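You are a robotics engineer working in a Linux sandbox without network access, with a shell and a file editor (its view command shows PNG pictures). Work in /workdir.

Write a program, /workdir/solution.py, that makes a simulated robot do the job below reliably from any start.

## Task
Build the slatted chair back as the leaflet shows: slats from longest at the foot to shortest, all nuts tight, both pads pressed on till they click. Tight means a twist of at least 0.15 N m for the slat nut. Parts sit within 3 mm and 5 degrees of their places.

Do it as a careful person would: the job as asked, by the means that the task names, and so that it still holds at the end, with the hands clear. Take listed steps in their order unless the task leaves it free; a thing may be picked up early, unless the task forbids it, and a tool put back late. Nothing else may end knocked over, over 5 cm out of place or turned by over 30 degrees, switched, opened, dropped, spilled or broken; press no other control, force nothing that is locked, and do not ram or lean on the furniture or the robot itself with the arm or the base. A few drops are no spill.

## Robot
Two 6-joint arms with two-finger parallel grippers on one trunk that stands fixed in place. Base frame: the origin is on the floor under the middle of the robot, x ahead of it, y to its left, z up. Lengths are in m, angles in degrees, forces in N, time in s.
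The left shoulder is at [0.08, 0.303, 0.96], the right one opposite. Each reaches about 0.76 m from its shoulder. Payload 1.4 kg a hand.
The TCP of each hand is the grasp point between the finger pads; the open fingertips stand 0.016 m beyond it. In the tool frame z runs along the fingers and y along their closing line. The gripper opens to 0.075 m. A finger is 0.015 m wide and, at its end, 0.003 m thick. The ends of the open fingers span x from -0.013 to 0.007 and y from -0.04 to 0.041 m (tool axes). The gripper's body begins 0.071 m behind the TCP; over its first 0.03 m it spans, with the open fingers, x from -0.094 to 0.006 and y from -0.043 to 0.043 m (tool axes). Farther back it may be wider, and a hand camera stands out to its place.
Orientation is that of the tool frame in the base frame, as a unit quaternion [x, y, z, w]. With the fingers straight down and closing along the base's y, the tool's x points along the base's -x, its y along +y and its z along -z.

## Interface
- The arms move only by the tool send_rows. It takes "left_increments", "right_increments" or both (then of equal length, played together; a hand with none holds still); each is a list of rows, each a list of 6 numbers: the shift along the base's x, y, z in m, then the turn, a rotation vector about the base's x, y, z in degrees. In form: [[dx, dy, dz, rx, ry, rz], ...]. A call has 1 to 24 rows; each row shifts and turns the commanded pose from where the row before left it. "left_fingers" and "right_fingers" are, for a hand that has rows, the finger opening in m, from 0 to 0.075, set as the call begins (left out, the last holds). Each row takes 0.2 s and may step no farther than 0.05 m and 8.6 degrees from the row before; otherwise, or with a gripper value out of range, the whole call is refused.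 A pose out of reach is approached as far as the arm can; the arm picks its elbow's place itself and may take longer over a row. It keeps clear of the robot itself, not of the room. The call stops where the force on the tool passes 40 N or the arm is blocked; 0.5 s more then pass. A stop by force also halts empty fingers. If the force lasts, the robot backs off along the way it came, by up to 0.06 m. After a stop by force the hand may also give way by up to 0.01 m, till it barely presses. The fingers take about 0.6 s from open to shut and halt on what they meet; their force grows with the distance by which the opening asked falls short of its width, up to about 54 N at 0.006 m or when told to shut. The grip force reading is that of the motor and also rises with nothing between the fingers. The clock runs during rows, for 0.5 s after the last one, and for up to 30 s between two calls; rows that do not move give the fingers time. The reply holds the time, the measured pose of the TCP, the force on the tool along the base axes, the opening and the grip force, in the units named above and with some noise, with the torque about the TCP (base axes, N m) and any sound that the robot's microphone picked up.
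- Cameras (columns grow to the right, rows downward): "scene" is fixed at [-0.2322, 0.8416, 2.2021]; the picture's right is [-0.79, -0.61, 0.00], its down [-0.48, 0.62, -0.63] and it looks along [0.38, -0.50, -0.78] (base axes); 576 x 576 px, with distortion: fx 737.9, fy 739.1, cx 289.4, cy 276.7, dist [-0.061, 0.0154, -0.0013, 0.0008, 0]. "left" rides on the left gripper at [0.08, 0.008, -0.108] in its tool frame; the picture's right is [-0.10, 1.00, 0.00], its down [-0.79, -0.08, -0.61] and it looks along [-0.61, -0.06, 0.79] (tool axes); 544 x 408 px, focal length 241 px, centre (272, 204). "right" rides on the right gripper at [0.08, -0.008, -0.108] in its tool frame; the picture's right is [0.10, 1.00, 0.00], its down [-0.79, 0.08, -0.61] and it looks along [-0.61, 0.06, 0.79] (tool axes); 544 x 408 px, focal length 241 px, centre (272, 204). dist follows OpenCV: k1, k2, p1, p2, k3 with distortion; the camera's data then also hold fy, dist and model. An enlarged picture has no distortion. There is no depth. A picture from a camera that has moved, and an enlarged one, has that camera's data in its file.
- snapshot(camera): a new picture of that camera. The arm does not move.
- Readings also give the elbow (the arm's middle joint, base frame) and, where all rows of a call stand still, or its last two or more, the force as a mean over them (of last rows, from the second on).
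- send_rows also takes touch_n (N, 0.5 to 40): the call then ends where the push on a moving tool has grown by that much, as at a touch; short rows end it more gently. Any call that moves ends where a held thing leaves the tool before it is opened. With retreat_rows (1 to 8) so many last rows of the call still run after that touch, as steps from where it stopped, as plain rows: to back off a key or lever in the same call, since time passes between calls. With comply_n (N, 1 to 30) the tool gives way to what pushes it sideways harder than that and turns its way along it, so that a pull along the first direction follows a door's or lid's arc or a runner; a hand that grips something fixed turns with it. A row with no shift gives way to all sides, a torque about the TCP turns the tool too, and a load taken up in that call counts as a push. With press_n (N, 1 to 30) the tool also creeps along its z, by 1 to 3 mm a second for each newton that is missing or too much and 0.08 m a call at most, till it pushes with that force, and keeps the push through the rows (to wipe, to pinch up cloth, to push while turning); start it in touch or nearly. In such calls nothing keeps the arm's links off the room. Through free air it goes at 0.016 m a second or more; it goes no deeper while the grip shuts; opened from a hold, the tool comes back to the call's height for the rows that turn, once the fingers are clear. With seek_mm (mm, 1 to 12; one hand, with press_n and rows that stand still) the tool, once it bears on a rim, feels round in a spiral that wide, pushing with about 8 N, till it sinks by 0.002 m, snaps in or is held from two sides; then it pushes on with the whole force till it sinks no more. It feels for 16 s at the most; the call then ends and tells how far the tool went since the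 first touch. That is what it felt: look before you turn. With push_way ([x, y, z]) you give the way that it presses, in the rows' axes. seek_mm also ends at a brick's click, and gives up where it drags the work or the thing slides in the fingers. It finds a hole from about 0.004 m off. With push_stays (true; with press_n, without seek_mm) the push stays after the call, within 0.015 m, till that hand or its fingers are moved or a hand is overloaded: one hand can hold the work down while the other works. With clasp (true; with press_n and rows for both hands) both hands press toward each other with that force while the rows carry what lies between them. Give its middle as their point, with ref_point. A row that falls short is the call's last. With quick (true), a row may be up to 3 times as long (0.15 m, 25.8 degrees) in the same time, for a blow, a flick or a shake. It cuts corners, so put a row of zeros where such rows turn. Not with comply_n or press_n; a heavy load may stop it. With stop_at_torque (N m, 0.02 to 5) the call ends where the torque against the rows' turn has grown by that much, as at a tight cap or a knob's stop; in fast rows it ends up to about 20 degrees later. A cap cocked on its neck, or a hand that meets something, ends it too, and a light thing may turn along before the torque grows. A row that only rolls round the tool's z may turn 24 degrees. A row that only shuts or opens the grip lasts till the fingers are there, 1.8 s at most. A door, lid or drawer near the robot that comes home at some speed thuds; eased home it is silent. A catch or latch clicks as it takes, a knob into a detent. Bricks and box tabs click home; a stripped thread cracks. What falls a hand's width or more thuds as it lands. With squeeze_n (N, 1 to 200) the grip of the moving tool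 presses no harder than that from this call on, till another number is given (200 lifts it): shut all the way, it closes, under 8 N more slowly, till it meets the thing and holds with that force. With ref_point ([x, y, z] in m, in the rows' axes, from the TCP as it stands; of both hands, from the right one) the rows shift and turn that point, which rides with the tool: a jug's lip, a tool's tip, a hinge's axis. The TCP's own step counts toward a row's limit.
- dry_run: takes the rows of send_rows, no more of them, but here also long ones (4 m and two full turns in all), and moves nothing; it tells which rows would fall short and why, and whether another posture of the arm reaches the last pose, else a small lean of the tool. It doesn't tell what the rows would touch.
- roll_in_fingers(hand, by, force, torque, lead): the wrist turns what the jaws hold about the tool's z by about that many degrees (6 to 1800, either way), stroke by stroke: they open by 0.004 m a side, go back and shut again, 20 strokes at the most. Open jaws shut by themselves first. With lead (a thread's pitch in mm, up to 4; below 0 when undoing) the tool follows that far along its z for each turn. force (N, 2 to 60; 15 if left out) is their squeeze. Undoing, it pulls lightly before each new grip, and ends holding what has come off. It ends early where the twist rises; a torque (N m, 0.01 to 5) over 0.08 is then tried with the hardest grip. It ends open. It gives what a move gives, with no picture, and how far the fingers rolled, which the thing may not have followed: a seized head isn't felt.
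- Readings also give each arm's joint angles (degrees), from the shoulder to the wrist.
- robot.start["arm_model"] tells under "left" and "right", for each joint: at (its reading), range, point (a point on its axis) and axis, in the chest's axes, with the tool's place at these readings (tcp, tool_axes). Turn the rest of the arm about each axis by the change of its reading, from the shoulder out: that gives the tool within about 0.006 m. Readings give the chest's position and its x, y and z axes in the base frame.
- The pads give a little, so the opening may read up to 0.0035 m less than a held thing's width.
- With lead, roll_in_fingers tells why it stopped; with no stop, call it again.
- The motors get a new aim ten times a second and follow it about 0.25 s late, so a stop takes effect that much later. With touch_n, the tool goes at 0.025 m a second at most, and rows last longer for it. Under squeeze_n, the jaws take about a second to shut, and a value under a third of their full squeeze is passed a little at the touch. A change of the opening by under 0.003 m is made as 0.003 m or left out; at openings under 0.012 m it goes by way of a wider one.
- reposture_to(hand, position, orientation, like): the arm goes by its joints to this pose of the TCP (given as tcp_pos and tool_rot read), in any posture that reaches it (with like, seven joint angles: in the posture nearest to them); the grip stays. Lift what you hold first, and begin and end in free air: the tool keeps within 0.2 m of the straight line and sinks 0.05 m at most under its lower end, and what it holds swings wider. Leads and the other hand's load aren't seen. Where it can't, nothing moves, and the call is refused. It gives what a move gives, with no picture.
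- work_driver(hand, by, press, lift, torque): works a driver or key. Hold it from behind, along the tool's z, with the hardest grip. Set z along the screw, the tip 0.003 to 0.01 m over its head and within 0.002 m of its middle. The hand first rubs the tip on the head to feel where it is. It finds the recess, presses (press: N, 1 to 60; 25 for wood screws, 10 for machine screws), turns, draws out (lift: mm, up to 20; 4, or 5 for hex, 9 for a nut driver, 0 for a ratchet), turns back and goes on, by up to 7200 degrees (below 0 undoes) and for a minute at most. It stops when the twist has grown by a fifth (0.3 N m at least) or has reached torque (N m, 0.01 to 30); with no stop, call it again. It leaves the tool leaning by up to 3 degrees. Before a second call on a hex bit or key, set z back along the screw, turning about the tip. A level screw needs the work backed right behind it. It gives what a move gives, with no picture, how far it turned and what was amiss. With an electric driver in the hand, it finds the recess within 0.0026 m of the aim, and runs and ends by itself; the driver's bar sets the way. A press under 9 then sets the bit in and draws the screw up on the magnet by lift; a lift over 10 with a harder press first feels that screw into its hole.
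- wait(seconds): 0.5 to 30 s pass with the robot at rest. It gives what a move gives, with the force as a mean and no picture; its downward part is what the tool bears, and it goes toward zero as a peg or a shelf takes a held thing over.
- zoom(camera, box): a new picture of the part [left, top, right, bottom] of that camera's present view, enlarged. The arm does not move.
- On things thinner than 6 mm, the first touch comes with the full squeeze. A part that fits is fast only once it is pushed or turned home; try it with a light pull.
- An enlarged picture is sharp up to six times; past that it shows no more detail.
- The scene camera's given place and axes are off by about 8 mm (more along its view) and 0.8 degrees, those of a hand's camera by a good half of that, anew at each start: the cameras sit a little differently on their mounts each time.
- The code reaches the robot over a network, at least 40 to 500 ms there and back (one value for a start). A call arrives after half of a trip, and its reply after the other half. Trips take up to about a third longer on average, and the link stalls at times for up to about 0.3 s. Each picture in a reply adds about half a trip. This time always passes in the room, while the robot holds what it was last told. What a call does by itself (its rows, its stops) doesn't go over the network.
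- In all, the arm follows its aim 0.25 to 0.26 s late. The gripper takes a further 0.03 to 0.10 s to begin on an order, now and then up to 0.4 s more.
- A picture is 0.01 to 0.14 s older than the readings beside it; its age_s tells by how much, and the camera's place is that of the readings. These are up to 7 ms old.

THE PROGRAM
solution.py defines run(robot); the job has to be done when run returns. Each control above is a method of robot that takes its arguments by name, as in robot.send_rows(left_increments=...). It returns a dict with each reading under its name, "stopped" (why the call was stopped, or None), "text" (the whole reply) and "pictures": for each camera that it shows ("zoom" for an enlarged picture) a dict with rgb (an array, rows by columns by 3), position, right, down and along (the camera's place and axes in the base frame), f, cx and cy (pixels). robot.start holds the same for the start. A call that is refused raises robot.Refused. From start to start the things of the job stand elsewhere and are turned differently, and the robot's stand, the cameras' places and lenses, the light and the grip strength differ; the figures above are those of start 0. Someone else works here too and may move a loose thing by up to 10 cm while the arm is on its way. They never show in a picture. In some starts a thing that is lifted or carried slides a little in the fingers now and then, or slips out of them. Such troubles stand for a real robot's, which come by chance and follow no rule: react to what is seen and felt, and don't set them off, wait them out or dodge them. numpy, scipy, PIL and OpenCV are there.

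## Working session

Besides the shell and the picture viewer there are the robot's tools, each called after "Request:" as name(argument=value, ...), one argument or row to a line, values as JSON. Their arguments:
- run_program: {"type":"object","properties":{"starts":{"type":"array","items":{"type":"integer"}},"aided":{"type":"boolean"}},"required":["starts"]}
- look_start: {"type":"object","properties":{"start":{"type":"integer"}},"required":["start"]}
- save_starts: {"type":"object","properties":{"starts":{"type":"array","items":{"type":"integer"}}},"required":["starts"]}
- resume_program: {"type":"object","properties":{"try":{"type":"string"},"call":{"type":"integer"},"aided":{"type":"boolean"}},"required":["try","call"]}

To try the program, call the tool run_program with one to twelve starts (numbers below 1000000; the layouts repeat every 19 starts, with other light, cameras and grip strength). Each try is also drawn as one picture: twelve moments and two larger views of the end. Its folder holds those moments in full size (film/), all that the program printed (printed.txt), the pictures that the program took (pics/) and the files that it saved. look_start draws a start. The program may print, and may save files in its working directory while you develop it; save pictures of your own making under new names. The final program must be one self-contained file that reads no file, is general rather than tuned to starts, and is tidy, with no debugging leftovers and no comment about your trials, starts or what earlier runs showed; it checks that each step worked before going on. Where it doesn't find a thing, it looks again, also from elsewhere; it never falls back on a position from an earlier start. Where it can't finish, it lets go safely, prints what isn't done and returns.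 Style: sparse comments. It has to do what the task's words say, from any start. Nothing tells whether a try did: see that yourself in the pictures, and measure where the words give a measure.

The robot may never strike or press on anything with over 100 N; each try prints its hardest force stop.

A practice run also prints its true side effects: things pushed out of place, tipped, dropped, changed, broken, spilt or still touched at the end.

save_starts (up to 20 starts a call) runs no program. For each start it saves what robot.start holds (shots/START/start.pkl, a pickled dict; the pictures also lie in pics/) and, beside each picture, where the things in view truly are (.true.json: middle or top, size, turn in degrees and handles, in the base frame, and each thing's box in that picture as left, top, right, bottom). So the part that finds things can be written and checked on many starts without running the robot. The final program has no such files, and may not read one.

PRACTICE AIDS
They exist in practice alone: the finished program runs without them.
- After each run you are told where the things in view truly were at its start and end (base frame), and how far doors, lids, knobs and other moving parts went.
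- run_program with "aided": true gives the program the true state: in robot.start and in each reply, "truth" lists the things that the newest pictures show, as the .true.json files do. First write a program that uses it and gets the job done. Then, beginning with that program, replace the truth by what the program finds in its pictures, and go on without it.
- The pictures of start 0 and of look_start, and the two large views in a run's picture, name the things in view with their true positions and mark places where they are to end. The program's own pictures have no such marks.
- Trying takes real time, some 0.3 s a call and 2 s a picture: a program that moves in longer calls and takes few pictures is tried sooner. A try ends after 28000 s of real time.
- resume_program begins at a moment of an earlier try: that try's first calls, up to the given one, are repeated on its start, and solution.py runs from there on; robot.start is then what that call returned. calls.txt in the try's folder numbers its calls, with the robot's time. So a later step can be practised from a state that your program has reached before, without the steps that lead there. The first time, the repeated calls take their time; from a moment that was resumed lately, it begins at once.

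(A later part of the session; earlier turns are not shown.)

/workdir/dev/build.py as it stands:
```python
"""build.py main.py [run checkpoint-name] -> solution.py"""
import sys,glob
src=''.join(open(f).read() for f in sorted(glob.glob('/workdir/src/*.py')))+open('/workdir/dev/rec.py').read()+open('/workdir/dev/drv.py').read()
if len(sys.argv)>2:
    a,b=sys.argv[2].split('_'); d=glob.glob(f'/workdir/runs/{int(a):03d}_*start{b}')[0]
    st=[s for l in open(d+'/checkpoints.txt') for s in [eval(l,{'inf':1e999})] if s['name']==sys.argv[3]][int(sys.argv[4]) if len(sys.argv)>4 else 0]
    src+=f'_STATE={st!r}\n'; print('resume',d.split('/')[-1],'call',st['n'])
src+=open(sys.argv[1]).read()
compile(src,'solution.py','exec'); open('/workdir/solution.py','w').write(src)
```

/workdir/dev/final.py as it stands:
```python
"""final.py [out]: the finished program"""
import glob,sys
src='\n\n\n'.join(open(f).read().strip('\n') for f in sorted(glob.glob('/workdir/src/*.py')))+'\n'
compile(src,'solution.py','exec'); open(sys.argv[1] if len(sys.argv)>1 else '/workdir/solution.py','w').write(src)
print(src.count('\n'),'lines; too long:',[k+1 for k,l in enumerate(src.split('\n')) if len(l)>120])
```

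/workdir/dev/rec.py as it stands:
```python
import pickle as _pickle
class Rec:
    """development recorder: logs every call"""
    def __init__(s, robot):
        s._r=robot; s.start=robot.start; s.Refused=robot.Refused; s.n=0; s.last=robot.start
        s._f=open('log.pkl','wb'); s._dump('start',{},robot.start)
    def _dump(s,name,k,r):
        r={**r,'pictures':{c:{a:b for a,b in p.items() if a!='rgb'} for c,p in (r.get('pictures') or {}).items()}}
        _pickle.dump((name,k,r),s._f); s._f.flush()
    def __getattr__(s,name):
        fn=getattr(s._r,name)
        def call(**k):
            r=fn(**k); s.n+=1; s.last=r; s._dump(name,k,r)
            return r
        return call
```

```bash
cd /workdir; sed -n 1,300p src/g_job.py
```

```text
STIFF, TIGHT = .13, .3  # N m


def cheapest(options):
    return min(options, key=lambda option: option[0], default=(np.inf, None, None))


def by_its_faces(grip):
    return abs(grip[1, 2]) > .9


def righted(grip):
    """The attitude of the tool in which a part with this grip stands most nearly upright."""
    normal = grip[:3, 2]
    tilt = np.arctan(-grip[2, 0] / grip[0, 0]) if by_its_faces(grip) else np.arctan2(-normal[0], -normal[2])
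    return down(0, np.clip(tilt / DEG, -15, 26), np.arcsin(np.clip(normal[1], -.31, .31)) / DEG)


class Job(Bench):
    """Works through the leaflet."""

    def __init__(self, robot):
        super().__init__(robot)
        self.steps, self.done = leaflet(), set()
        self.waiting, self.shunned, self.balked, self.failures = {}, [], [], 0

    def seat(self, step):
        return self.spine @ self.fitted.get(step.base, np.eye(4)) @ step.seat

    def holding(self, arm, T, width, margin, but=None):
        """The effort of the tool pose T, unless the hand would touch the assembly there."""
        effort = arm.effort(T, margin)
        if effort < np.inf:
            points = move(shift(z=1.5) @ T, hand_points(width))
            if any(shape.touches(move(inv(U), points), .3) for shape, U in self.things(but)):
                return np.inf
        return effort

    def placing(self, arm, kind, grip, place, margin=2):
        """The easiest way to put a held part at place: its effort and the part's pose."""
        options = []
        for yaw in range(0, 360, kind.period):
            T = place @ turn(z=yaw) @ inv(grip)
            effort = self.holding(arm, T, kind.width(grip) + 8, margin)
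            if effort < np.inf:
                effort += arm.effort(shift(z=25) @ T, margin)
            options.append((effort, place @ turn(z=yaw)))
        return cheapest(options)

    def seating(self, arm, step, grip, margin=2):
        return self.placing(arm, step.kind, grip, self.seat(step), margin)

    def best_pick(self, kind, T, then, view=None, limit=np.inf):
        """The cheapest way to take a part at T, with then(arm, grip) for what follows: cost, arm, tool pose, grip."""
        best = limit, None, None, None
        grips = [(cost + self.misgiving(tool), tool, grip) for cost, tool, grip in kind.grips(T, self.table)]
        for (cost, tool, grip), arm in itertools.product(sorted(grips, key=lambda entry: entry[0]), self.arms):
            opening = kind.width(grip) + 16
            if cost < best[0]:
                cost += self.holding(arm, tool, opening, 1)
            if cost < best[0] and view:
                cost += 8 * self.crowding(view, kind, T, tool, opening)
            if cost < best[0]:
                best = cheapest([best, (cost + then(arm, grip), arm, tool, grip)])
        return best

    def direct_pick(self, step, T, view=None, limit=np.inf):
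        return self.best_pick(step.kind, T, lambda arm, grip: 2 * self.seating(arm, step, grip)[0], view, limit)

    def misgiving(self, tool):
        """After failures, a cost that steers the hand to other grips."""
        alike = sum((T[:3, 1] @ tool[:3, 1]) ** 2 for T in self.balked if norm((T - tool)[:2, 3]) < .025)
        return 9 * alike + self.failures * self.random.random()

    def crowding(self, view, kind, T, tool, opening):
        """How much of the room that the fingertips need is not seen to be free."""
        room = [(x, side * (opening / 2 + y), 16) for side in (-1, 1) for x in (-8, 0, 8) for y in (-3, 1, 5)]
        P = move(tool, np.array(room) * MM)
        (table, seen), (board, _) = view.probe('table', P), view.probe('board', P)
        taken = 1 - np.maximum(table, board * (P[:, 2] > self.table + 10 * MM))
        seen &= ~view.hidden(P, [(kind.shape, T)])
        return np.where(seen, taken, .1).mean()

    def onward(self, step):
        """The places where the part can wait, each with the cost of taking it from there to its seat."""
        found = []
        for rest in () if self.waiting else step.rests:
            T, corners = self.spine @ rest, ring(*step.kind.size, min(step.kind.size) / 4, 5) * MM
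            if not any(shape.touches(move(inv(U) @ T, corners), 1) for shape, U in self.things()):
                cost, arm, *_ = self.direct_pick(step, T, limit=9)
                found += [(cost, rest)] if arm else []
        return found

    def relaying(self, arm, step, grip, onward, margin=2):
        return cheapest((cost + effort, inv(self.spine) @ T) for cost, rest in onward
                        for effort, T in [self.placing(arm, step.kind, grip, self.spine @ rest, margin)])

    def plan(self, step, T, view):
        """The best hand and grip for a part at T, with a change of grip on the way if that is needed."""
        def by_a_rest(arm, grip):
            return 5 + self.relaying(arm, step, grip, onward)[0]

        def by_the_table(arm, grip):
            return 15 + slope(righted(grip) @ grip) / 4
        best = self.direct_pick(step, T, view)
        if best[0] > 9:
            onward = self.onward(step)
            best = cheapest([best, self.best_pick(step.kind, T, by_a_rest, view)])
        if best[0] > 18:
            best = cheapest([best, self.best_pick(step.kind, T, by_the_table, view)])
        return best

    def parts_in(self, arm, wide, kind, glimpsed=None):
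        """Yields the loose parts of this kind in a wide picture just taken; those half in sight go to glimpsed."""
        kinds = [SPINE] + [step.kind for step in self.fitted]
        layers = [(shape, T, other.colour == kind.colour) for other, (shape, T) in zip(kinds, self.things())]
        taken = [T for _, T, alike in layers[1:] if alike] + self.shunned
        guesses, tumbled = patches(wide, kind, self.table, 10, wide.paint(layers)), []
        if kind in SLATS:
            guesses = [centred(wide, kind, T, pitch) for pitch in (0, 13, -13) for T in guesses]
        higher = [along_sight(wide, T, SLAT_TOP - kind.rest) for T in guesses]
        guesses += [T for T in higher if self.over_assembly(T[:3, 3])]
        if self.last_seen is not None:
            guesses.sort(key=lambda T: norm(T[:2, 3] - self.last_seen))
        for T in guesses:
            found = None
            if any(norm((T - U)[:2, 3]) < .02 for U in taken):
                continue
            if colour_match(wide, kind, T, self.things(), 0) > (.35 if kind is NUT else .5):
                views = [wide, arm.zoom(wide, (T @ shift(z=8))[:3, 3], min(70, kind.size[0] + 10))]
                found = recognise(views, kind, T, 12, self.things(), fresh=True)
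            if found and all(norm((found.T - U)[:2, 3]) > .012 for U in taken):
                taken.append(found.T)
                if slope(found.T) < 30:
                    yield found.T
                else:
                    tumbled.append(found.T)
            elif glimpsed is not None and not wide.shows(outline(T, *kind.size)) and colour_match(wide, kind, T) > .5:
                glimpsed.append(T)
        yield from tumbled

    def sightings(self, kind):
        """Yields loose parts of this kind with the picture that shows them, looking farther and farther afield."""
        if kind in self.waiting:
            yield self.spine @ self.waiting.pop(kind), None
        side, size = (1, (340, 240)) if kind in SLATS else (-1, (200, 260))
        start = self.origin + [0, .33 * side] if self.last_seen is None else self.last_seen
        spots = [self.origin + [x, y] for x in (-.07, .1) for y in np.arange(-.45, .5, .18)]
        spots.sort(key=lambda spot: norm(spot - start))
        areas, followed = [outline(pose(p=[*spot, self.table]), *size) for spot in [start] + spots], []
        while areas:
            area, glimpsed = areas.pop(0), []
            arm = self.arms[int(area[:, 1].mean() < 0)]
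            wide = self.look_over(arm, area, (.17, .22, .27), fingers=0)
            for T in self.parts_in(arm, wide, kind, glimpsed) if wide else ():
                yield T, wide
            for T in glimpsed[1::-1]:
                if all(norm((T - U)[:2, 3]) > .05 for U in followed):
                    followed.append(T)
                    areas.insert(0, outline(T, *np.add(kind.size, 50)))

    def pick(self, step):
        kind = step.kind
        for T, view in self.sightings(kind):
            _, arm, tool, grip = self.plan(step, T, view)
            if arm:
                break
        else:
            self.shunned.clear()
            raise Trouble(f'no {kind.name} is to be seen within reach')
        if kind in SLATS and self.balked and (neighbour := self.neighbour(step, T)):
            return self.pick(neighbour)
        for _ in range(4):
            self.travel(arm, tool, fingers=kind.width(grip) + 16)
            looker, (wide, found) = arm, self.close_look(arm, kind, T)
            parts = [found.T] if found else list(self.parts_in(arm, wide, kind))
            if not parts:
                self.shunned.append(T)
                raise Trouble(f'the {kind.name} is not where it was')
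            T = min(parts, key=lambda part: norm((part - T)[:2, 3]))
            _, arm, tool, grip = self.plan(step, T, wide)
            if not arm:
                self.shunned.append(T)
                raise Trouble(f'there is no way to take the {kind.name}')
            if found and arm is looker and norm(gap(tool, arm.tool())[3:]) < 30 * DEG:
                break
        else:
            self.travel(arm, tool, fingers=kind.width(grip) + 16)
        self.last_seen = T[:2, 3]
        self.balked.append(tool)
        miss = self.grasp(arm, kind, tool, kind.width(grip))
        self.balked.pop()
        arm.held, self.last_seen = kind, None
        arm.grip = arm.first_grip = pose(p=miss * [1, 0, 1]) @ grip
        return arm

    def close_look(self, arm, kind, T):
        """The picture and the fit of the part that should lie at T; it looks twice, in case the hand still swayed."""
        for _ in range(2):
            views = arm.look((T @ shift(z=8))[:3, 3], min(55, kind.size[0] + 5))
            if self.over_assembly(T[:3, 3]):
                with contextlib.suppress(Trouble):
                    self.see_spine(arm, views[:1], (4,), [(kind.shape, T)])
            if found := recognise(views, kind, T, 8, self.things()):
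                break
            arm.rest(10)
        return views[0], found

    def neighbour(self, step, T):
        """The step of a later slat that lies against the slat at T, if there is one."""
        arm = self.arms[int(T[1, 3] < 0)]
        wide = self.look_over(arm, outline(T, 300, 140), (.17, .22, .27), fingers=0)
        for other in self.steps[self.steps.index(step) + 1:] if wide else ():
            if other.kind in SLATS and other.kind not in self.waiting:
                for U in self.parts_in(arm, wide, other.kind):
                    if np.abs(move(inv(U), (T @ shift(z=3))[:3, 3])[:2] / [.15, .05]).max() < 1:
                        return other
        return None

    def grasp(self, arm, kind, tool, width):
        """Shut the fingers with the tool at this pose; returns by how much it missed it, in its own axes."""
        above = [T for lift in (36, 29, 22) if arm.joints(T := shift(z=lift) @ tool) is not None]
        self.go(arm, above[0] if above else self.raised(arm, tool), fingers=width + 16)
        self.go(arm, tool, speed=8, free=False)
        arm.settle(tool, 1.5)
        miss = (inv(arm.tool()) @ tool)[:3, 3]
        if miss[2] > (3.5 if kind in SLATS else 5.5) * MM:
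            raise Trouble(f'the fingers do not get down beside the {kind.name}')
        arm.rest(2, fingers=0, squeeze_n=kind.squeeze)
        if not -5 < arm.width - width < 3:
            arm.rest(2, fingers=width + 16)
            raise Trouble(f'the fingers did not close on the {kind.name}')
        return miss

    def release(self, arm):
        arm.held = None
        arm.rest(2, fingers=arm.width + 10)
        self.rise(arm, still=5)

    def pull_spine(self):
        """Draw the spine towards the robot, so that both hands reach its posts."""
        far = self.spine[0, 3] / MM - 322
        if far < 15:
            return
        way = outline(shift(-far / 2 - 30) @ self.spine, 380, far + 60)
        view = self.look_over(self.right, way) or self.right.snapshot()
        rim = move(self.spine, np.c_[np.r_[-170, -140, POSTS, 160], np.r_[-50, -50, [-28] * 5], np.zeros(7)] * MM)
        for far in np.arange(far, 0, -10):
            table, seen = view.probe('table', move(shift(-far - 12), rim))
            if seen.sum() > 3 and table[seen].mean() > .7:
                break
        options = []
        for x in POSTS[:3] + 40:
            T = self.spine @ shift(x)
            goal = shift(-far - 8) @ T
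            options.append(self.best_pick(SPINE, T, lambda arm, grip: abs(x) / 30 + arm.effort(goal @ inv(grip), 1)))
        _, arm, tool, _ = cheapest(options)
        if not arm:
            raise Trouble('the spine is out of reach')
        hold = inv(self.spine) @ tool
        self.travel(arm, self.spine @ hold, fingers=75)
        self.see_spine(arm, [arm.snapshot()])
        self.grasp(arm, SPINE, self.spine @ hold, SPINE.size[1])
        hold = inv(self.spine) @ arm.tool()
        self.go(arm, shift(-far - 8, 0, 2) @ self.spine @ hold, speed=10, free=False)
        self.spine = arm.tool() @ inv(hold)
        self.go(arm, arm.tool(), free=False)
        self.release(arm)
        self.see_spine(arm, [arm.snapshot()], (10, 30))

    def sight(self, arm, step):
        """Look at the held part and at what it is to go onto."""
        views = arm.look((arm.tool() @ arm.grip @ shift(z=3))[:3, 3], 45 if step.kind is PAD else 32)
        self.see_grip(arm, views)
        self.see_spine(arm, views)
        if step.base:
            others = self.things(step.base) + [(arm.held.shape, arm.tool() @ arm.grip)]
            prior = spread(self.spine, 1.5, np.array([1, 1, 2]))
            found = fit(views, step.base.kind.shape, self.spine @ self.fitted[step.base], prior, others)
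            if found.score > .5:
                self.fitted[step.base] = inv(self.spine) @ found.T

    def lower(self, arm, T):
        """Set the held part down with the tool at T and let go; returns where it stands."""
        self.go(arm, shift(z=12) @ T)
        self.go(arm, shift(z=-1.5) @ T, speed=5, free=False)
        place = arm.tool() @ arm.grip
        self.release(arm)
        return place

    def relay(self, arm, step, rest):
        """Put the part down on the assembly, from where a hand can take it better."""
        self.travel(arm, self.spine @ rest @ inv(arm.grip))
        self.sight(arm, step)
        self.waiting[step.kind] = inv(self.spine) @ self.lower(arm, self.spine @ rest @ inv(arm.grip))

    def put_down(self, arm):
        """Set the held part on a free spot of the table or of a board, as nearly upright as the hand can."""
        R, (length, width) = righted(arm.grip), arm.held.size
        drop = min(arm.held.shape.lowest(R @ arm.grip), move(R, hand_points(arm.width))[:, 2].min())
```

```bash
cd /workdir; sed -n 300,580p src/g_job.py
```

```text
        drop = min(arm.held.shape.lowest(R @ arm.grip), move(R, hand_points(arm.width))[:, 2].min())
        falls = -np.sign(arm.grip[1, 2]) * by_its_faces(arm.grip)
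        width += 20 * abs(falls)
        room = np.mgrid[-length / 2 - 25:length / 2 + 26:5, -width / 2 - 30:width / 2 + 31:5, 0:1].reshape(3, -1).T * MM
        spots = list(itertools.product(np.arange(.28, .5, .02), np.arange(0, .62, .02) * arm.side, range(-90, 91, 30)))
        spots.sort(key=lambda spot: abs(norm(spot[:2] - arm.chain.point[0, :2]) - .33) + abs(spot[2]) / 3000)
        for middle in (.32, .5, .14):
            view = self.look_over(arm, outline(pose(p=[.35, middle * arm.side, self.table]), 200, 260), (.17, .22))
            grounds = [('table', 0), ('bare board', 9)] if view else []
            for (ground, height), (x, y, yaw) in itertools.product(grounds, spots):
                place = pose(p=[x, y, self.table]) @ shift(z=height) @ turn(z=yaw)
                T, P = pose(p=-drop * UP) @ place @ R, move(place @ shift(y=25 * falls), room)
                if (np.prod(view.probe(ground, P), 0).min() > .4 and not self.over_assembly(P)
                        and self.holding(arm, T, arm.width + 30, 3) + arm.effort(shift(z=25) @ T, 3) < 2):
                    self.travel(arm, T)
                    self.last_seen = self.lower(arm, T)[:2, 3]
                    if falls:
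                        self.topple(arm, place @ shift(z=32) @ down() @ shift(z=-16), falls)
                    return
        raise Trouble(f'there is nowhere to put the {arm.held.name} down')

    def topple(self, arm, T, way):
        """Straddle the slat that stands on its edge with the tool at T, and push it over onto its back."""
        self.go(arm, T, fingers=75, speed=10, free=False)
        self.go(arm, T @ shift(y=70 * way), speed=10, free=False)
        self.rise(arm)

    def fetch(self, step):
        """Returns the hand that holds the part in such a way that it can seat it."""
        for _ in range(5):
            arm = next((arm for arm in self.arms if arm.held), None) or self.pick(step)
            self.rise(arm, still=4)
            self.see_grip(arm, arm.look((arm.tool() @ arm.grip)[:3, 3], 45 if step.kind is PAD else 32))
            if arm.held is step.kind and self.seating(arm, step, arm.grip, .5 + min(self.failures, 2))[0] < np.inf:
                return arm
            owner = step if arm.held is step.kind else next(other for other in self.steps if other.kind is arm.held)
            cost, rest, *_ = self.relaying(arm, owner, arm.grip, self.onward(owner), 0)
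            if cost < np.inf:
                self.relay(arm, owner, rest)
            else:
                self.put_down(arm)
        raise Trouble(f'no hand can bring the {step.kind.name} to its seat')

    def insert(self, arm, step):
        """Bring the held part over its post and lower it until it has gone on."""
        spin = inv(self.seat(step)) @ self.seating(arm, step, arm.grip, .5)[1]

        def place(above):
            return shift(z=step.travel + above) @ self.seat(step) @ spin

        def tool(above):
            return place(above) @ inv(arm.grip)

        def height():
            return (arm.tool() @ arm.grip - place(0))[2, 3] / MM
        self.travel(arm, tool(0))
        self.sight(arm, step)
        self.go(arm, tool(23), speed=16)
        hover, deeper = 4, 0
        for tries in range(10):
            self.go(arm, tool(hover + 8), speed=8)
            self.go(arm, tool(hover), speed=4, still=4, free=False)
            self.sight(arm, step)
            if -3.3 < height() < deeper + 1.5 and hover < 8:
                hover += 2.5
                continue
            if height() > -3.3:
                ray = (arm.tool() @ arm.grip - arm.camera())[:3, 3]
                aside = shift(*self.random.uniform(-.6, .6, 2) * (tries > 3))
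                felt = inv(arm.tool()) @ pose(p=-ray / ray[2] * deeper * MM) @ arm.tool() @ arm.grip
                arm.land(aside @ place(-.8), felt)
                arm.sink(place(-4), felt, 2.2, 2.5)
            self.go(arm, tool(-9), speed=3, free=False)
            self.sight(arm, step)
            deeper += .7 * (height() + (1.6 if step.kind is BUFFER else .2) - deeper)
            if not -3.3 < height() < 7:
                break
        if height() > -3.3:
            raise Trouble(f'the {step.kind.name} does not go on')
        if not step.proud:
            self.go(arm, tool(-step.travel - 3), speed=4, free=False)

    def sits(self, step, proud):
        """Look, if need be from several sides, whether the part sits at its seat or up to proud mm above it."""
        for look in range(3):
            arm = self.look_from(self.seat(step), look)
            views = arm.look((self.seat(step) @ shift(z=6))[:3, 3], 45 if step.kind is PAD else 32)
            self.see_spine(arm, views, loose=[(step.kind.shape, self.seat(step) @ shift(z=proud))], but=step)
            found = recognise(views, step.kind, self.seat(step) @ shift(z=proud), 3 + 3 * look, self.things(step))
            for place in [self.seat(step) @ shift(z=z) for z in range(proud, -1, -2)] if found else []:
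                off, ray = (found.T - place)[:3, 3], unit((place - views[0].T)[:3, 3])
                if (abs(off @ ray) < 10 * MM and norm(np.cross(off, ray)) < (2.3 + proud / 6) * MM
                        and slope(inv(place) @ found.T) < 4.5 + 1.5 * proud):
                    self.fitted[step] = inv(self.spine) @ pose(p=-(off @ ray) * ray) @ found.T
                    self.waiting.pop(step.kind, None)
                    return True
            if found:
                self.waiting[step.kind] = inv(self.spine) @ found.T
        return False

    def look_from(self, place, side):
        """Bring an open hand to where it sees the place aslant, from one of three sides; returns its arm."""
        options = []
        for arm, yaw, tilt in itertools.product(self.arms, range(-90, 91, 15), (0, 10, 20)):
            T = pose(p=[*place[:2, 3], self.table + .1]) @ down(yaw, tilt) @ shift(50 - 2.5 * tilt)
            far = 15 * norm((arm.tool() - T)[:2, 3])
            options.append((arm.effort(T, 2) + abs(yaw - (0, 60, -60)[side]) / 15 + tilt / 10 + far, arm, T))
        _, arm, T = cheapest(options)
        self.travel(arm, T, fingers=75)
        return arm

    def at_nut(self, step, yaw, lift=0):
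        return pose(p=self.seat(step)[:3, 3]) @ shift(z=6 + lift) @ down(yaw) @ shift(z=-16)

    def stroke(self, step):
        """The hand that turns the nut farthest in one go, and the yaws that it passes."""
        options = []
        for arm in self.arms:
            def reached(yaw):
                return all(arm.joints(self.at_nut(step, yaw, lift), margin=3) is not None for lift in (0, 12))
            x, y = self.seat(step)[:2, 3] - arm.chain.point[0, :2]
            for fine, yaws in itertools.groupby(np.arctan2(y, x) / DEG + np.arange(120, -121, -8), reached):
                yaws = np.array(list(yaws))
                if fine and len(yaws) > 8:
                    options.append((15 * norm((arm.tool() - self.seat(step))[:2, 3]) - len(yaws), arm, yaws[:-1]))
        if not options:
            raise Trouble('no hand can turn the nut')
        return cheapest(options)[1:]

    def twist(self, arm, step, sweep, care):
        """Turn the gripped nut in strides, short ones for the first care degrees and wherever it gets stiff.

        Returns how far it went, up to sweep degrees, and the care that is left.
        """
        axis, start, angle, q = pose(p=self.seat(step)[:3, 3]), arm.tool(), 0, arm.q
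        while angle < sweep:
            stride = min(4 if care > 0 else 12 if angle < 30 else 20, sweep - angle)
            angle, care = angle + stride, care - stride
            if (q := arm.joints(axis @ shift(z=-1 - angle / 250) @ turn(z=-angle) @ inv(axis) @ start, q)) is None:
                break
            way = np.clip((q - arm.q) / (.2 * DEG), -1, 1)
            way[1] = 1  # the shoulder always bears down, so that a nut not yet on its thread is not lifted
            if not arm.send([q + arm.bias + arm.lag * way], quick=True) or arm.width < 21:
                raise Trouble('the fingers came off the nut')
            care = 50 if arm.torque > STIFF else care
            if arm.torque > TIGHT:
                break
        return angle, care

    def tighten(self, step):
        """Screw the nut down stroke by stroke, until it stalls and then does so again in a fresh grip."""
        (arm, yaws), care, stalled = self.stroke(step), 50 * bool(self.failures), False
        self.travel(arm, self.at_nut(step, yaws[0]), fingers=38)
        for _ in range(36):
            with contextlib.suppress(Trouble):
                self.see_spine(arm, [arm.snapshot()])
            if (arm.tool() - self.at_nut(step, 0))[2, 3] > 28 * MM:
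                self.go(arm, self.at_nut(step, yaws[0], 22), speed=10)
            self.go(arm, self.at_nut(step, yaws[0]), speed=6, free=False)
            arm.settle(self.at_nut(step, yaws[0]), 1)
            arm.rest(1, fingers=0, squeeze_n=32)
            if not 21 < arm.width < 28:
                raise Trouble('the fingers did not close on the nut')
            angle, care = self.twist(arm, step, yaws[0] - yaws[-1], care)
            if stalled and arm.torque > TIGHT and angle < 60:
                self.release(arm)
                if self.sits(step, 0):
                    return
                raise Trouble('the nut sticks above its seat')
            stalled = arm.torque > TIGHT
            back = [self.at_nut(step, yaws[0] - short, 11) for short in (min(25, angle / 2), 0)]
            self.go(arm, shift(z=11) @ arm.tool(), *back,
                    fingers=38, wait=2, speed=110, still=4, quick=True, free=False)
        raise Trouble('the nut does not get tight')

    def pointing(self, arm, spot):
        """The tool pose that sets the shut fingertips on a spot of the assembly."""
        options = []
        for yaw, tilt in itertools.product(range(-40, 41, 10), (0, 5, 10)):
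            T = pose(p=(self.spine @ spot)[:3, 3]) @ down(yaw, tilt) @ shift(z=-16)
            options.append((abs(yaw) / 45 + (tilt / 10) ** 2 + arm.effort(T, 2) + arm.effort(shift(z=-45) @ T, 0), T))
        cost, T = cheapest(options)
        if cost == np.inf:
            raise Trouble(f'the {arm.name} hand does not reach')
        return T

    def touch(self, arm, spot):
        self.see_spine(arm, [arm.snapshot()])
        self.go(arm, shift(z=13) @ self.pointing(arm, spot))
        self.go(arm, shift(z=-3) @ self.pointing(arm, spot), speed=5, free=False)

    def click(self, step):
        """Press the pad home with the left hand while the right one keeps the spine from tipping."""
        pad = self.fitted[step] @ shift(z=29)
        bar = shift(POSTS[2] + 40, -12 * np.sign(pad[1, 3]), BAR_TOP)
        self.travel(self.right, self.pointing(self.right, bar), fingers=0)
        self.touch(self.right, bar)
        self.right.press(18)
        self.go(self.left, shift(z=28) @ self.pointing(self.left, pad), fingers=0, still=5)
        self.touch(self.left, pad)
        self.left.press(34, until_click=True)
        self.go(self.left, shift(z=22) @ self.pointing(self.left, pad), still=0)
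        self.rise(self.right)
        if not self.link.clicks:
            raise Trouble('the pad does not click')

    def mount(self, step):
        if step not in self.fitted:
            if step.under and not any(arm.held is step.kind for arm in self.arms):
                self.mount(step.under)
            arm = self.fetch(step)
            self.link.clicks = 0
            self.insert(arm, step)
            self.fitted[step] = inv(self.spine) @ self.seat(step)
            self.release(arm)
        if not self.sits(step, step.proud):
            del self.fitted[step]
            self.done.discard(step)
            self.last_seen = self.seat(step)[:2, 3]
            raise Trouble(f'the {step.kind.name} does not sit on its seat')
        if step.kind is NUT:
            self.tighten(step)
        if step.kind is PAD and not self.link.clicks:
            self.click(step)
        self.done.add(step)

    def recover(self):
        """Get both hands clear and, if the spine was lost from sight, find it again."""
        for arm in self.arms:
            self.rise(arm) if arm.held else self.release(arm)
        if self.lost:
            arm = min(self.arms, key=lambda arm: (bool(arm.held), -arm.side * self.spine[1, 3]))
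            for height in (.17, .25):
                with contextlib.suppress(Trouble):
                    view = self.look_over(arm, outline(self.spine, 400, 200), (height,)) or arm.snapshot()
                    return self.see_spine(arm, [view], (10, 30, 110))
            self.spine, self.lost = self.search_spine(arm)[1].T, False

    def attempt(self, action, *arguments):
        self.balked.clear()
        for self.failures in range(10):
            try:
                if self.failures:
                    self.recover()
                return action(*arguments)
            except (Trouble, np.linalg.LinAlgError) as trouble:
                print(f'Trying again: {trouble}.')
        raise Trouble('it went wrong too often')

    def build(self):
        self.attempt(self.calibrate)
        self.attempt(self.pull_spine)
        for step in self.steps:
            self.attempt(self.mount, step)

    def leave(self):
        """Put down whatever is still held, and draw both hands back."""
        for arm in self.arms:
            with contextlib.suppress(Trouble):
                if arm.held:
                    self.put_down(arm)
            with contextlib.suppress(Trouble):
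                if arm.held:
                    arm.go(pose(p=UP * (self.table - arm.tool()[2, 3])) @ arm.tool(), speed=5, free=False, touch_n=8)
                self.release(arm)
                self.park(arm)


def run(robot):
    job = Job(robot)
    try:
        job.build()
    except Exception as trouble:
        print(f'Giving up: {trouble}.')
    finally:
        job.leave()
        missing = [step.name for step in job.steps if step not in job.done]
        print(f'Not done: {", ".join(missing)}.' if missing else 'The chair back is built.')
```

Request:
resume_program(
  try="043_start68",
  call=1562,
  aided=true,
)

```text
start 68: the program ran to its end; ended at 2288 s after 150 calls; force stops 0; side effects: none; picture: runs/045_start68/film.png
truly, at the start (base frame, m): backrest spine middle [0.466, 0.069, 0.764], turned -90.0 degrees; rubber buffer middle [0.376, -0.217, 0.746], turned -149.0 degrees; extra long slat middle [0.466, 0.304, 0.778], turned -90.0 degrees; rubber buffer middle [0.496, -0.348, 0.755], turned 95.0 degrees; long slat middle [0.466, 0.514, 0.774], turned -90.0 degrees; rubber buffer middle [0.411, -0.279, 0.746], turned -144.0 degrees; medium slat middle [0.466, 0.444, 0.772], turned -90.0 degrees; rubber buffer middle [0.374, -0.341, 0.746], turned -107.0 degrees; short slat middle [0.466, 0.374, 0.769], turned -90.0 degrees; slat nut middle [0.529, -0.169, 0.762], turned -90.0 degrees; slat nut middle [0.529, -0.233, 0.762], turned -90.0 degrees; slat nut middle [0.529, -0.297, 0.762], turned -90.0 degrees; slat nut middle [0.458, -0.408, 0.752], turned 132.0 degrees; lumbar pad middle [0.603, -0.205, 0.763], turned 0.0 degrees; lumbar pad middle [0.603, -0.325, 0.763], turned 0.0 degrees; slat board middle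 [0.466, 0.409, 0.753], turned -90.0 degrees
truly, at the end (base frame, m): backrest spine middle [0.378, 0.076, 0.764], turned -86.0 degrees; rubber buffer middle [0.388, -0.075, 0.762], turned -88.0 degrees; extra long slat middle [0.372, 0.164, 0.785], turned -86.0 degrees; long slat middle [0.377, 0.084, 0.781], turned -86.0 degrees; rubber buffer middle [0.377, 0.084, 0.762], turned -86.0 degrees; medium slat middle [0.383, 0.005, 0.779], turned -86.0 degrees; rubber buffer middle [0.382, 0.005, 0.762], turned -86.0 degrees; short slat middle [0.388, -0.075, 0.776], turned -88.0 degrees; slat nut middle [0.377, 0.085, 0.783], turned -39.0 degrees; slat nut middle [0.372, 0.165, 0.783], turned -56.0 degrees; slat nut middle [0.382, 0.005, 0.783], turned -41.0 degrees; slat nut middle [0.388, -0.075, 0.783], turned 99.0 degrees; lumbar pad middle [0.447, 0.17, 0.803], turned -86.0 degrees; lumbar pad middle [0.297, 0.159, 0.803], turned 93.0 degrees; slat board middle [0.466, 0.409, 0.753], turned -90.0 degrees; buffer board middle [0.541, -0.265, 0.751], turned -90.0 degrees
```

Request:
resume_program(
  try="043_start65",
  call=1517,
  aided=true,
)

```text
start 65: the program ran to its end; ended at 3002 s after 138 calls; force stops 0; side effects: none; picture: runs/046_start65/film.png
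truly, at the start (base frame, m): backrest spine middle [0.466, -0.001, 0.764], turned -90.0 degrees; rubber buffer middle [0.384, -0.369, 0.746], turned -140.0 degrees; extra long slat middle [0.466, 0.234, 0.778], turned -90.0 degrees; rubber buffer middle [0.387, -0.224, 0.746], turned -52.0 degrees; long slat middle [0.466, 0.444, 0.774], turned -90.0 degrees; rubber buffer middle [0.367, -0.302, 0.746], turned 42.0 degrees; medium slat middle [0.466, 0.374, 0.772], turned -90.0 degrees; rubber buffer middle [0.405, -0.436, 0.746], turned 47.0 degrees; short slat middle [0.466, 0.304, 0.769], turned -90.0 degrees; slat nut middle [0.529, -0.24, 0.762], turned -90.0 degrees; slat nut middle [0.529, -0.304, 0.762], turned -90.0 degrees; slat nut middle [0.529, -0.368, 0.762], turned -90.0 degrees; slat nut middle [0.529, -0.432, 0.762], turned -90.0 degrees; lumbar pad middle [0.603, -0.276, 0.763], turned 0.0 degrees; lumbar pad middle [0.603, -0.396, 0.763], turned 0.0 degrees; slat board middle [0.466, 0.339, 0.753], turned -90.0 degrees
truly, at the end (base frame, m): backrest spine middle [0.341, 0.0, 0.764], turned -92.0 degrees; rubber buffer middle [0.336, -0.152, 0.762], turned -92.0 degrees; extra long slat middle [0.345, 0.088, 0.785], turned -90.0 degrees; long slat middle [0.342, 0.008, 0.781], turned -94.0 degrees; rubber buffer middle [0.339, -0.072, 0.762], turned 88.0 degrees; medium slat middle [0.339, -0.072, 0.779], turned -92.0 degrees; rubber buffer middle [0.342, 0.008, 0.762], turned 87.0 degrees; short slat middle [0.336, -0.151, 0.776], turned -92.0 degrees; slat nut middle [0.344, 0.088, 0.783], turned -46.0 degrees; slat nut middle [0.336, -0.152, 0.783], turned 178.0 degrees; slat nut middle [0.339, -0.072, 0.783], turned -47.0 degrees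; slat nut middle [0.342, 0.008, 0.783], turned -47.0 degrees; lumbar pad middle [0.42, 0.088, 0.803], turned 91.0 degrees; lumbar pad middle [0.27, 0.088, 0.803], turned -89.0 degrees; slat board middle [0.466, 0.339, 0.753], turned -90.0 degrees; buffer board middle [0.54, -0.336, 0.751], turned -90.0 degrees
Trying again: the right hand does not reach.
```

View /workdir/runs/046_start65/film.png

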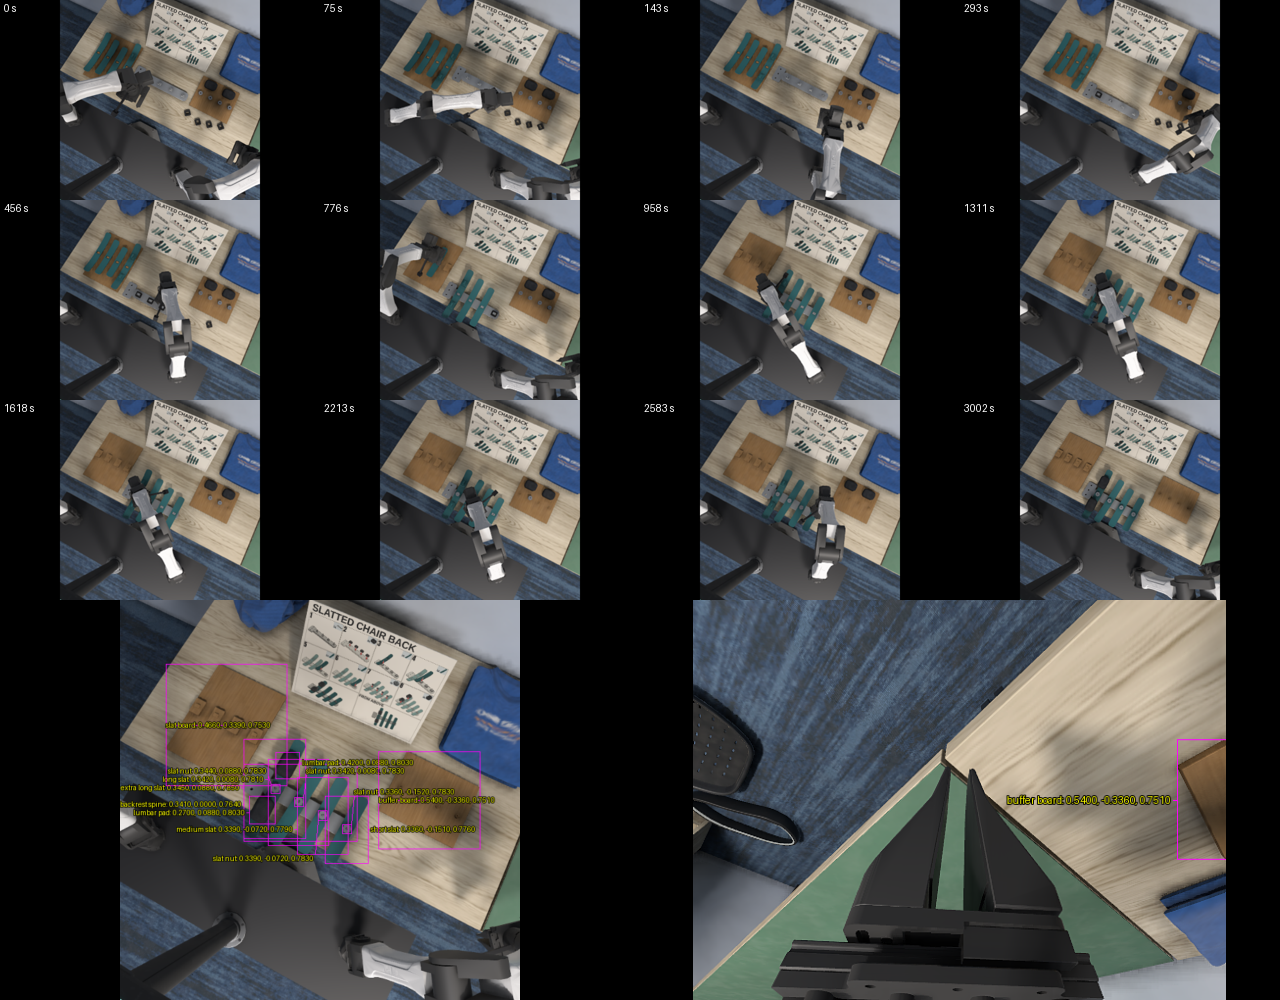

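```bash
cd /workdir; cat dev/e20.py | head -30; python3 dev/build.py dev/e20.py; cp -r src src_047; python3 dev/final.py tmp/final.py; df -h /workdir | tail -1; du -sh runs; cut -c1-200 runs/046_start65/trace.txt | tail -30
```

```text
@_guard
def run(job):
    try:
        if job.origin is None: job.attempt(job.calibrate)
        if not _STATE or _STATE['name']=='pull': job.attempt(job.pull_spine)
        for step in job.steps:
            if step not in job.done: job.attempt(job.mount,step)
    finally:
        job.leave()
1874 lines; too long: []
/dev/vda        252G   11G   71G  14% /
8.5G	runs
  85 2889.5 plan [ 585.41 -396.39  756.5 ] yaw 90.4 slope 0.7 cost 3.3 ('right', 'tool yaw 90 tilt -8 lean -4')
  88 2897.8 recognise pad 0.86 n 182 [ 583.61 -397.69  756.37] yaw 89.9 slope 0.0 moved [-1.8  -1.3  -0.13  0.1   0.68 -0.47]
  88 2897.8 plan [ 583.61 -397.69  756.37] yaw 89.9 slope 0.0 cost 3.2 ('right', 'tool yaw 89 tilt -8 lean -6')
  90 2905.2 pushed: miss [ 0.92 -0.36  1.94 -0.05 -0.7   0.22] force [0.1  0.17 0.54]
  91 2907.4 grasp right miss [-0.21 -0.72 -0.44 -0.21 -0.53  0.21] width 51.8
  94 2910.4 grip change [-1.61  1.46  0.15 -3.07 -0.29 -1.16] score 0.83
  94 2910.4 insert right
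  97 2917.9 grip change [-0.04  0.51 -0.21 -2.3  -0.4  -0.08] score 0.82
  97 2917.9 spine change [-1.6  -2.7  -0.22 -0.41  0.04 -0.59] score 0.80 n 87
  97 2917.9 sight: part at [-0.58 -1.57 49.5   2.97 -0.38]
 100 2926.7 pushed: miss [-0.2  -1.49 -1.57 -0.18 -0.08 -0.16] force [-0.43 -0.48  0.42]
 102 2926.7 grip change [ 0.14  0.1  -0.16 -0.61  0.87  0.05] score 0.84
 102 2926.7 spine change [ 0.14  1.56 -1.66  0.47  0.46  0.61] score 0.80 n 100
 102 2926.7 sight: part at [ 0.78 -2.52  3.48  0.14  0.38]
 102 2926.7 land from [ 0.78 -2.52  4.28  0.14  0.38 -0.49]
 108 2938.5 landed    [-0.05  0.   -1.44  0.7   0.88 -0.65] pulses 5 [-0.6  -0.7   0.68]
 109 2941.1 pushed: miss [ 0.32 -0.54  1.72  0.28  0.52 -0.36] force [-1.38 -1.62  0.32]
 111 2941.1 grip change [-0.    0.01  0.   -0.05  0.07 -0.01] score 0.84
 111 2941.1 spine change [-0.65 -0.14  0.9  -0.12 -0.09 -0.05] score 0.76 n 94
 111 2941.1 sight: part at [ 0.79  0.13 -6.86  0.46  0.97]
 116 2950.2 spine change [ 1.97  1.31  0.33  0.25 -0.08  0.04] score 0.82 n 147
 116 2950.2 recognise pad 0.85 n 190 [251.12  89.63 796.42] yaw 2.1 slope 0.6 moved [-0.   -0.86 -0.57 -0.04 -1.22  2.75]
 116 2950.2 sits True [-0.24 -0.88  1.74 -0.04 -1.22  2.75]
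 119 2957.2 spine change [-1.81  0.14  0.32 -0.31 -0.03 -0.31] score 0.79 n 92
 121 2962.7 pushed: miss [-2.45 -3.07  4.74 -0.58  0.82 -0.16] force [ 0.15 -0.53  5.93]
 125 2969.7 pressed right [-0.53 -2.41 19.5 ] clicks 0 deep 35
 127 2975.4 spine change [ 2.52 -0.23 -2.08  0.37 -0.03  0.42] score 0.81 n 165
 129 2980.8 pushed: miss [-3.56  3.53  3.8   0.89  0.85  0.04] force [-0.21  0.72  4.24]
 132 2984.5    ! ['heard: snap']
 132 2986.3 pressed left [-0.06  2.36 22.89] clicks 1 deep 34
```

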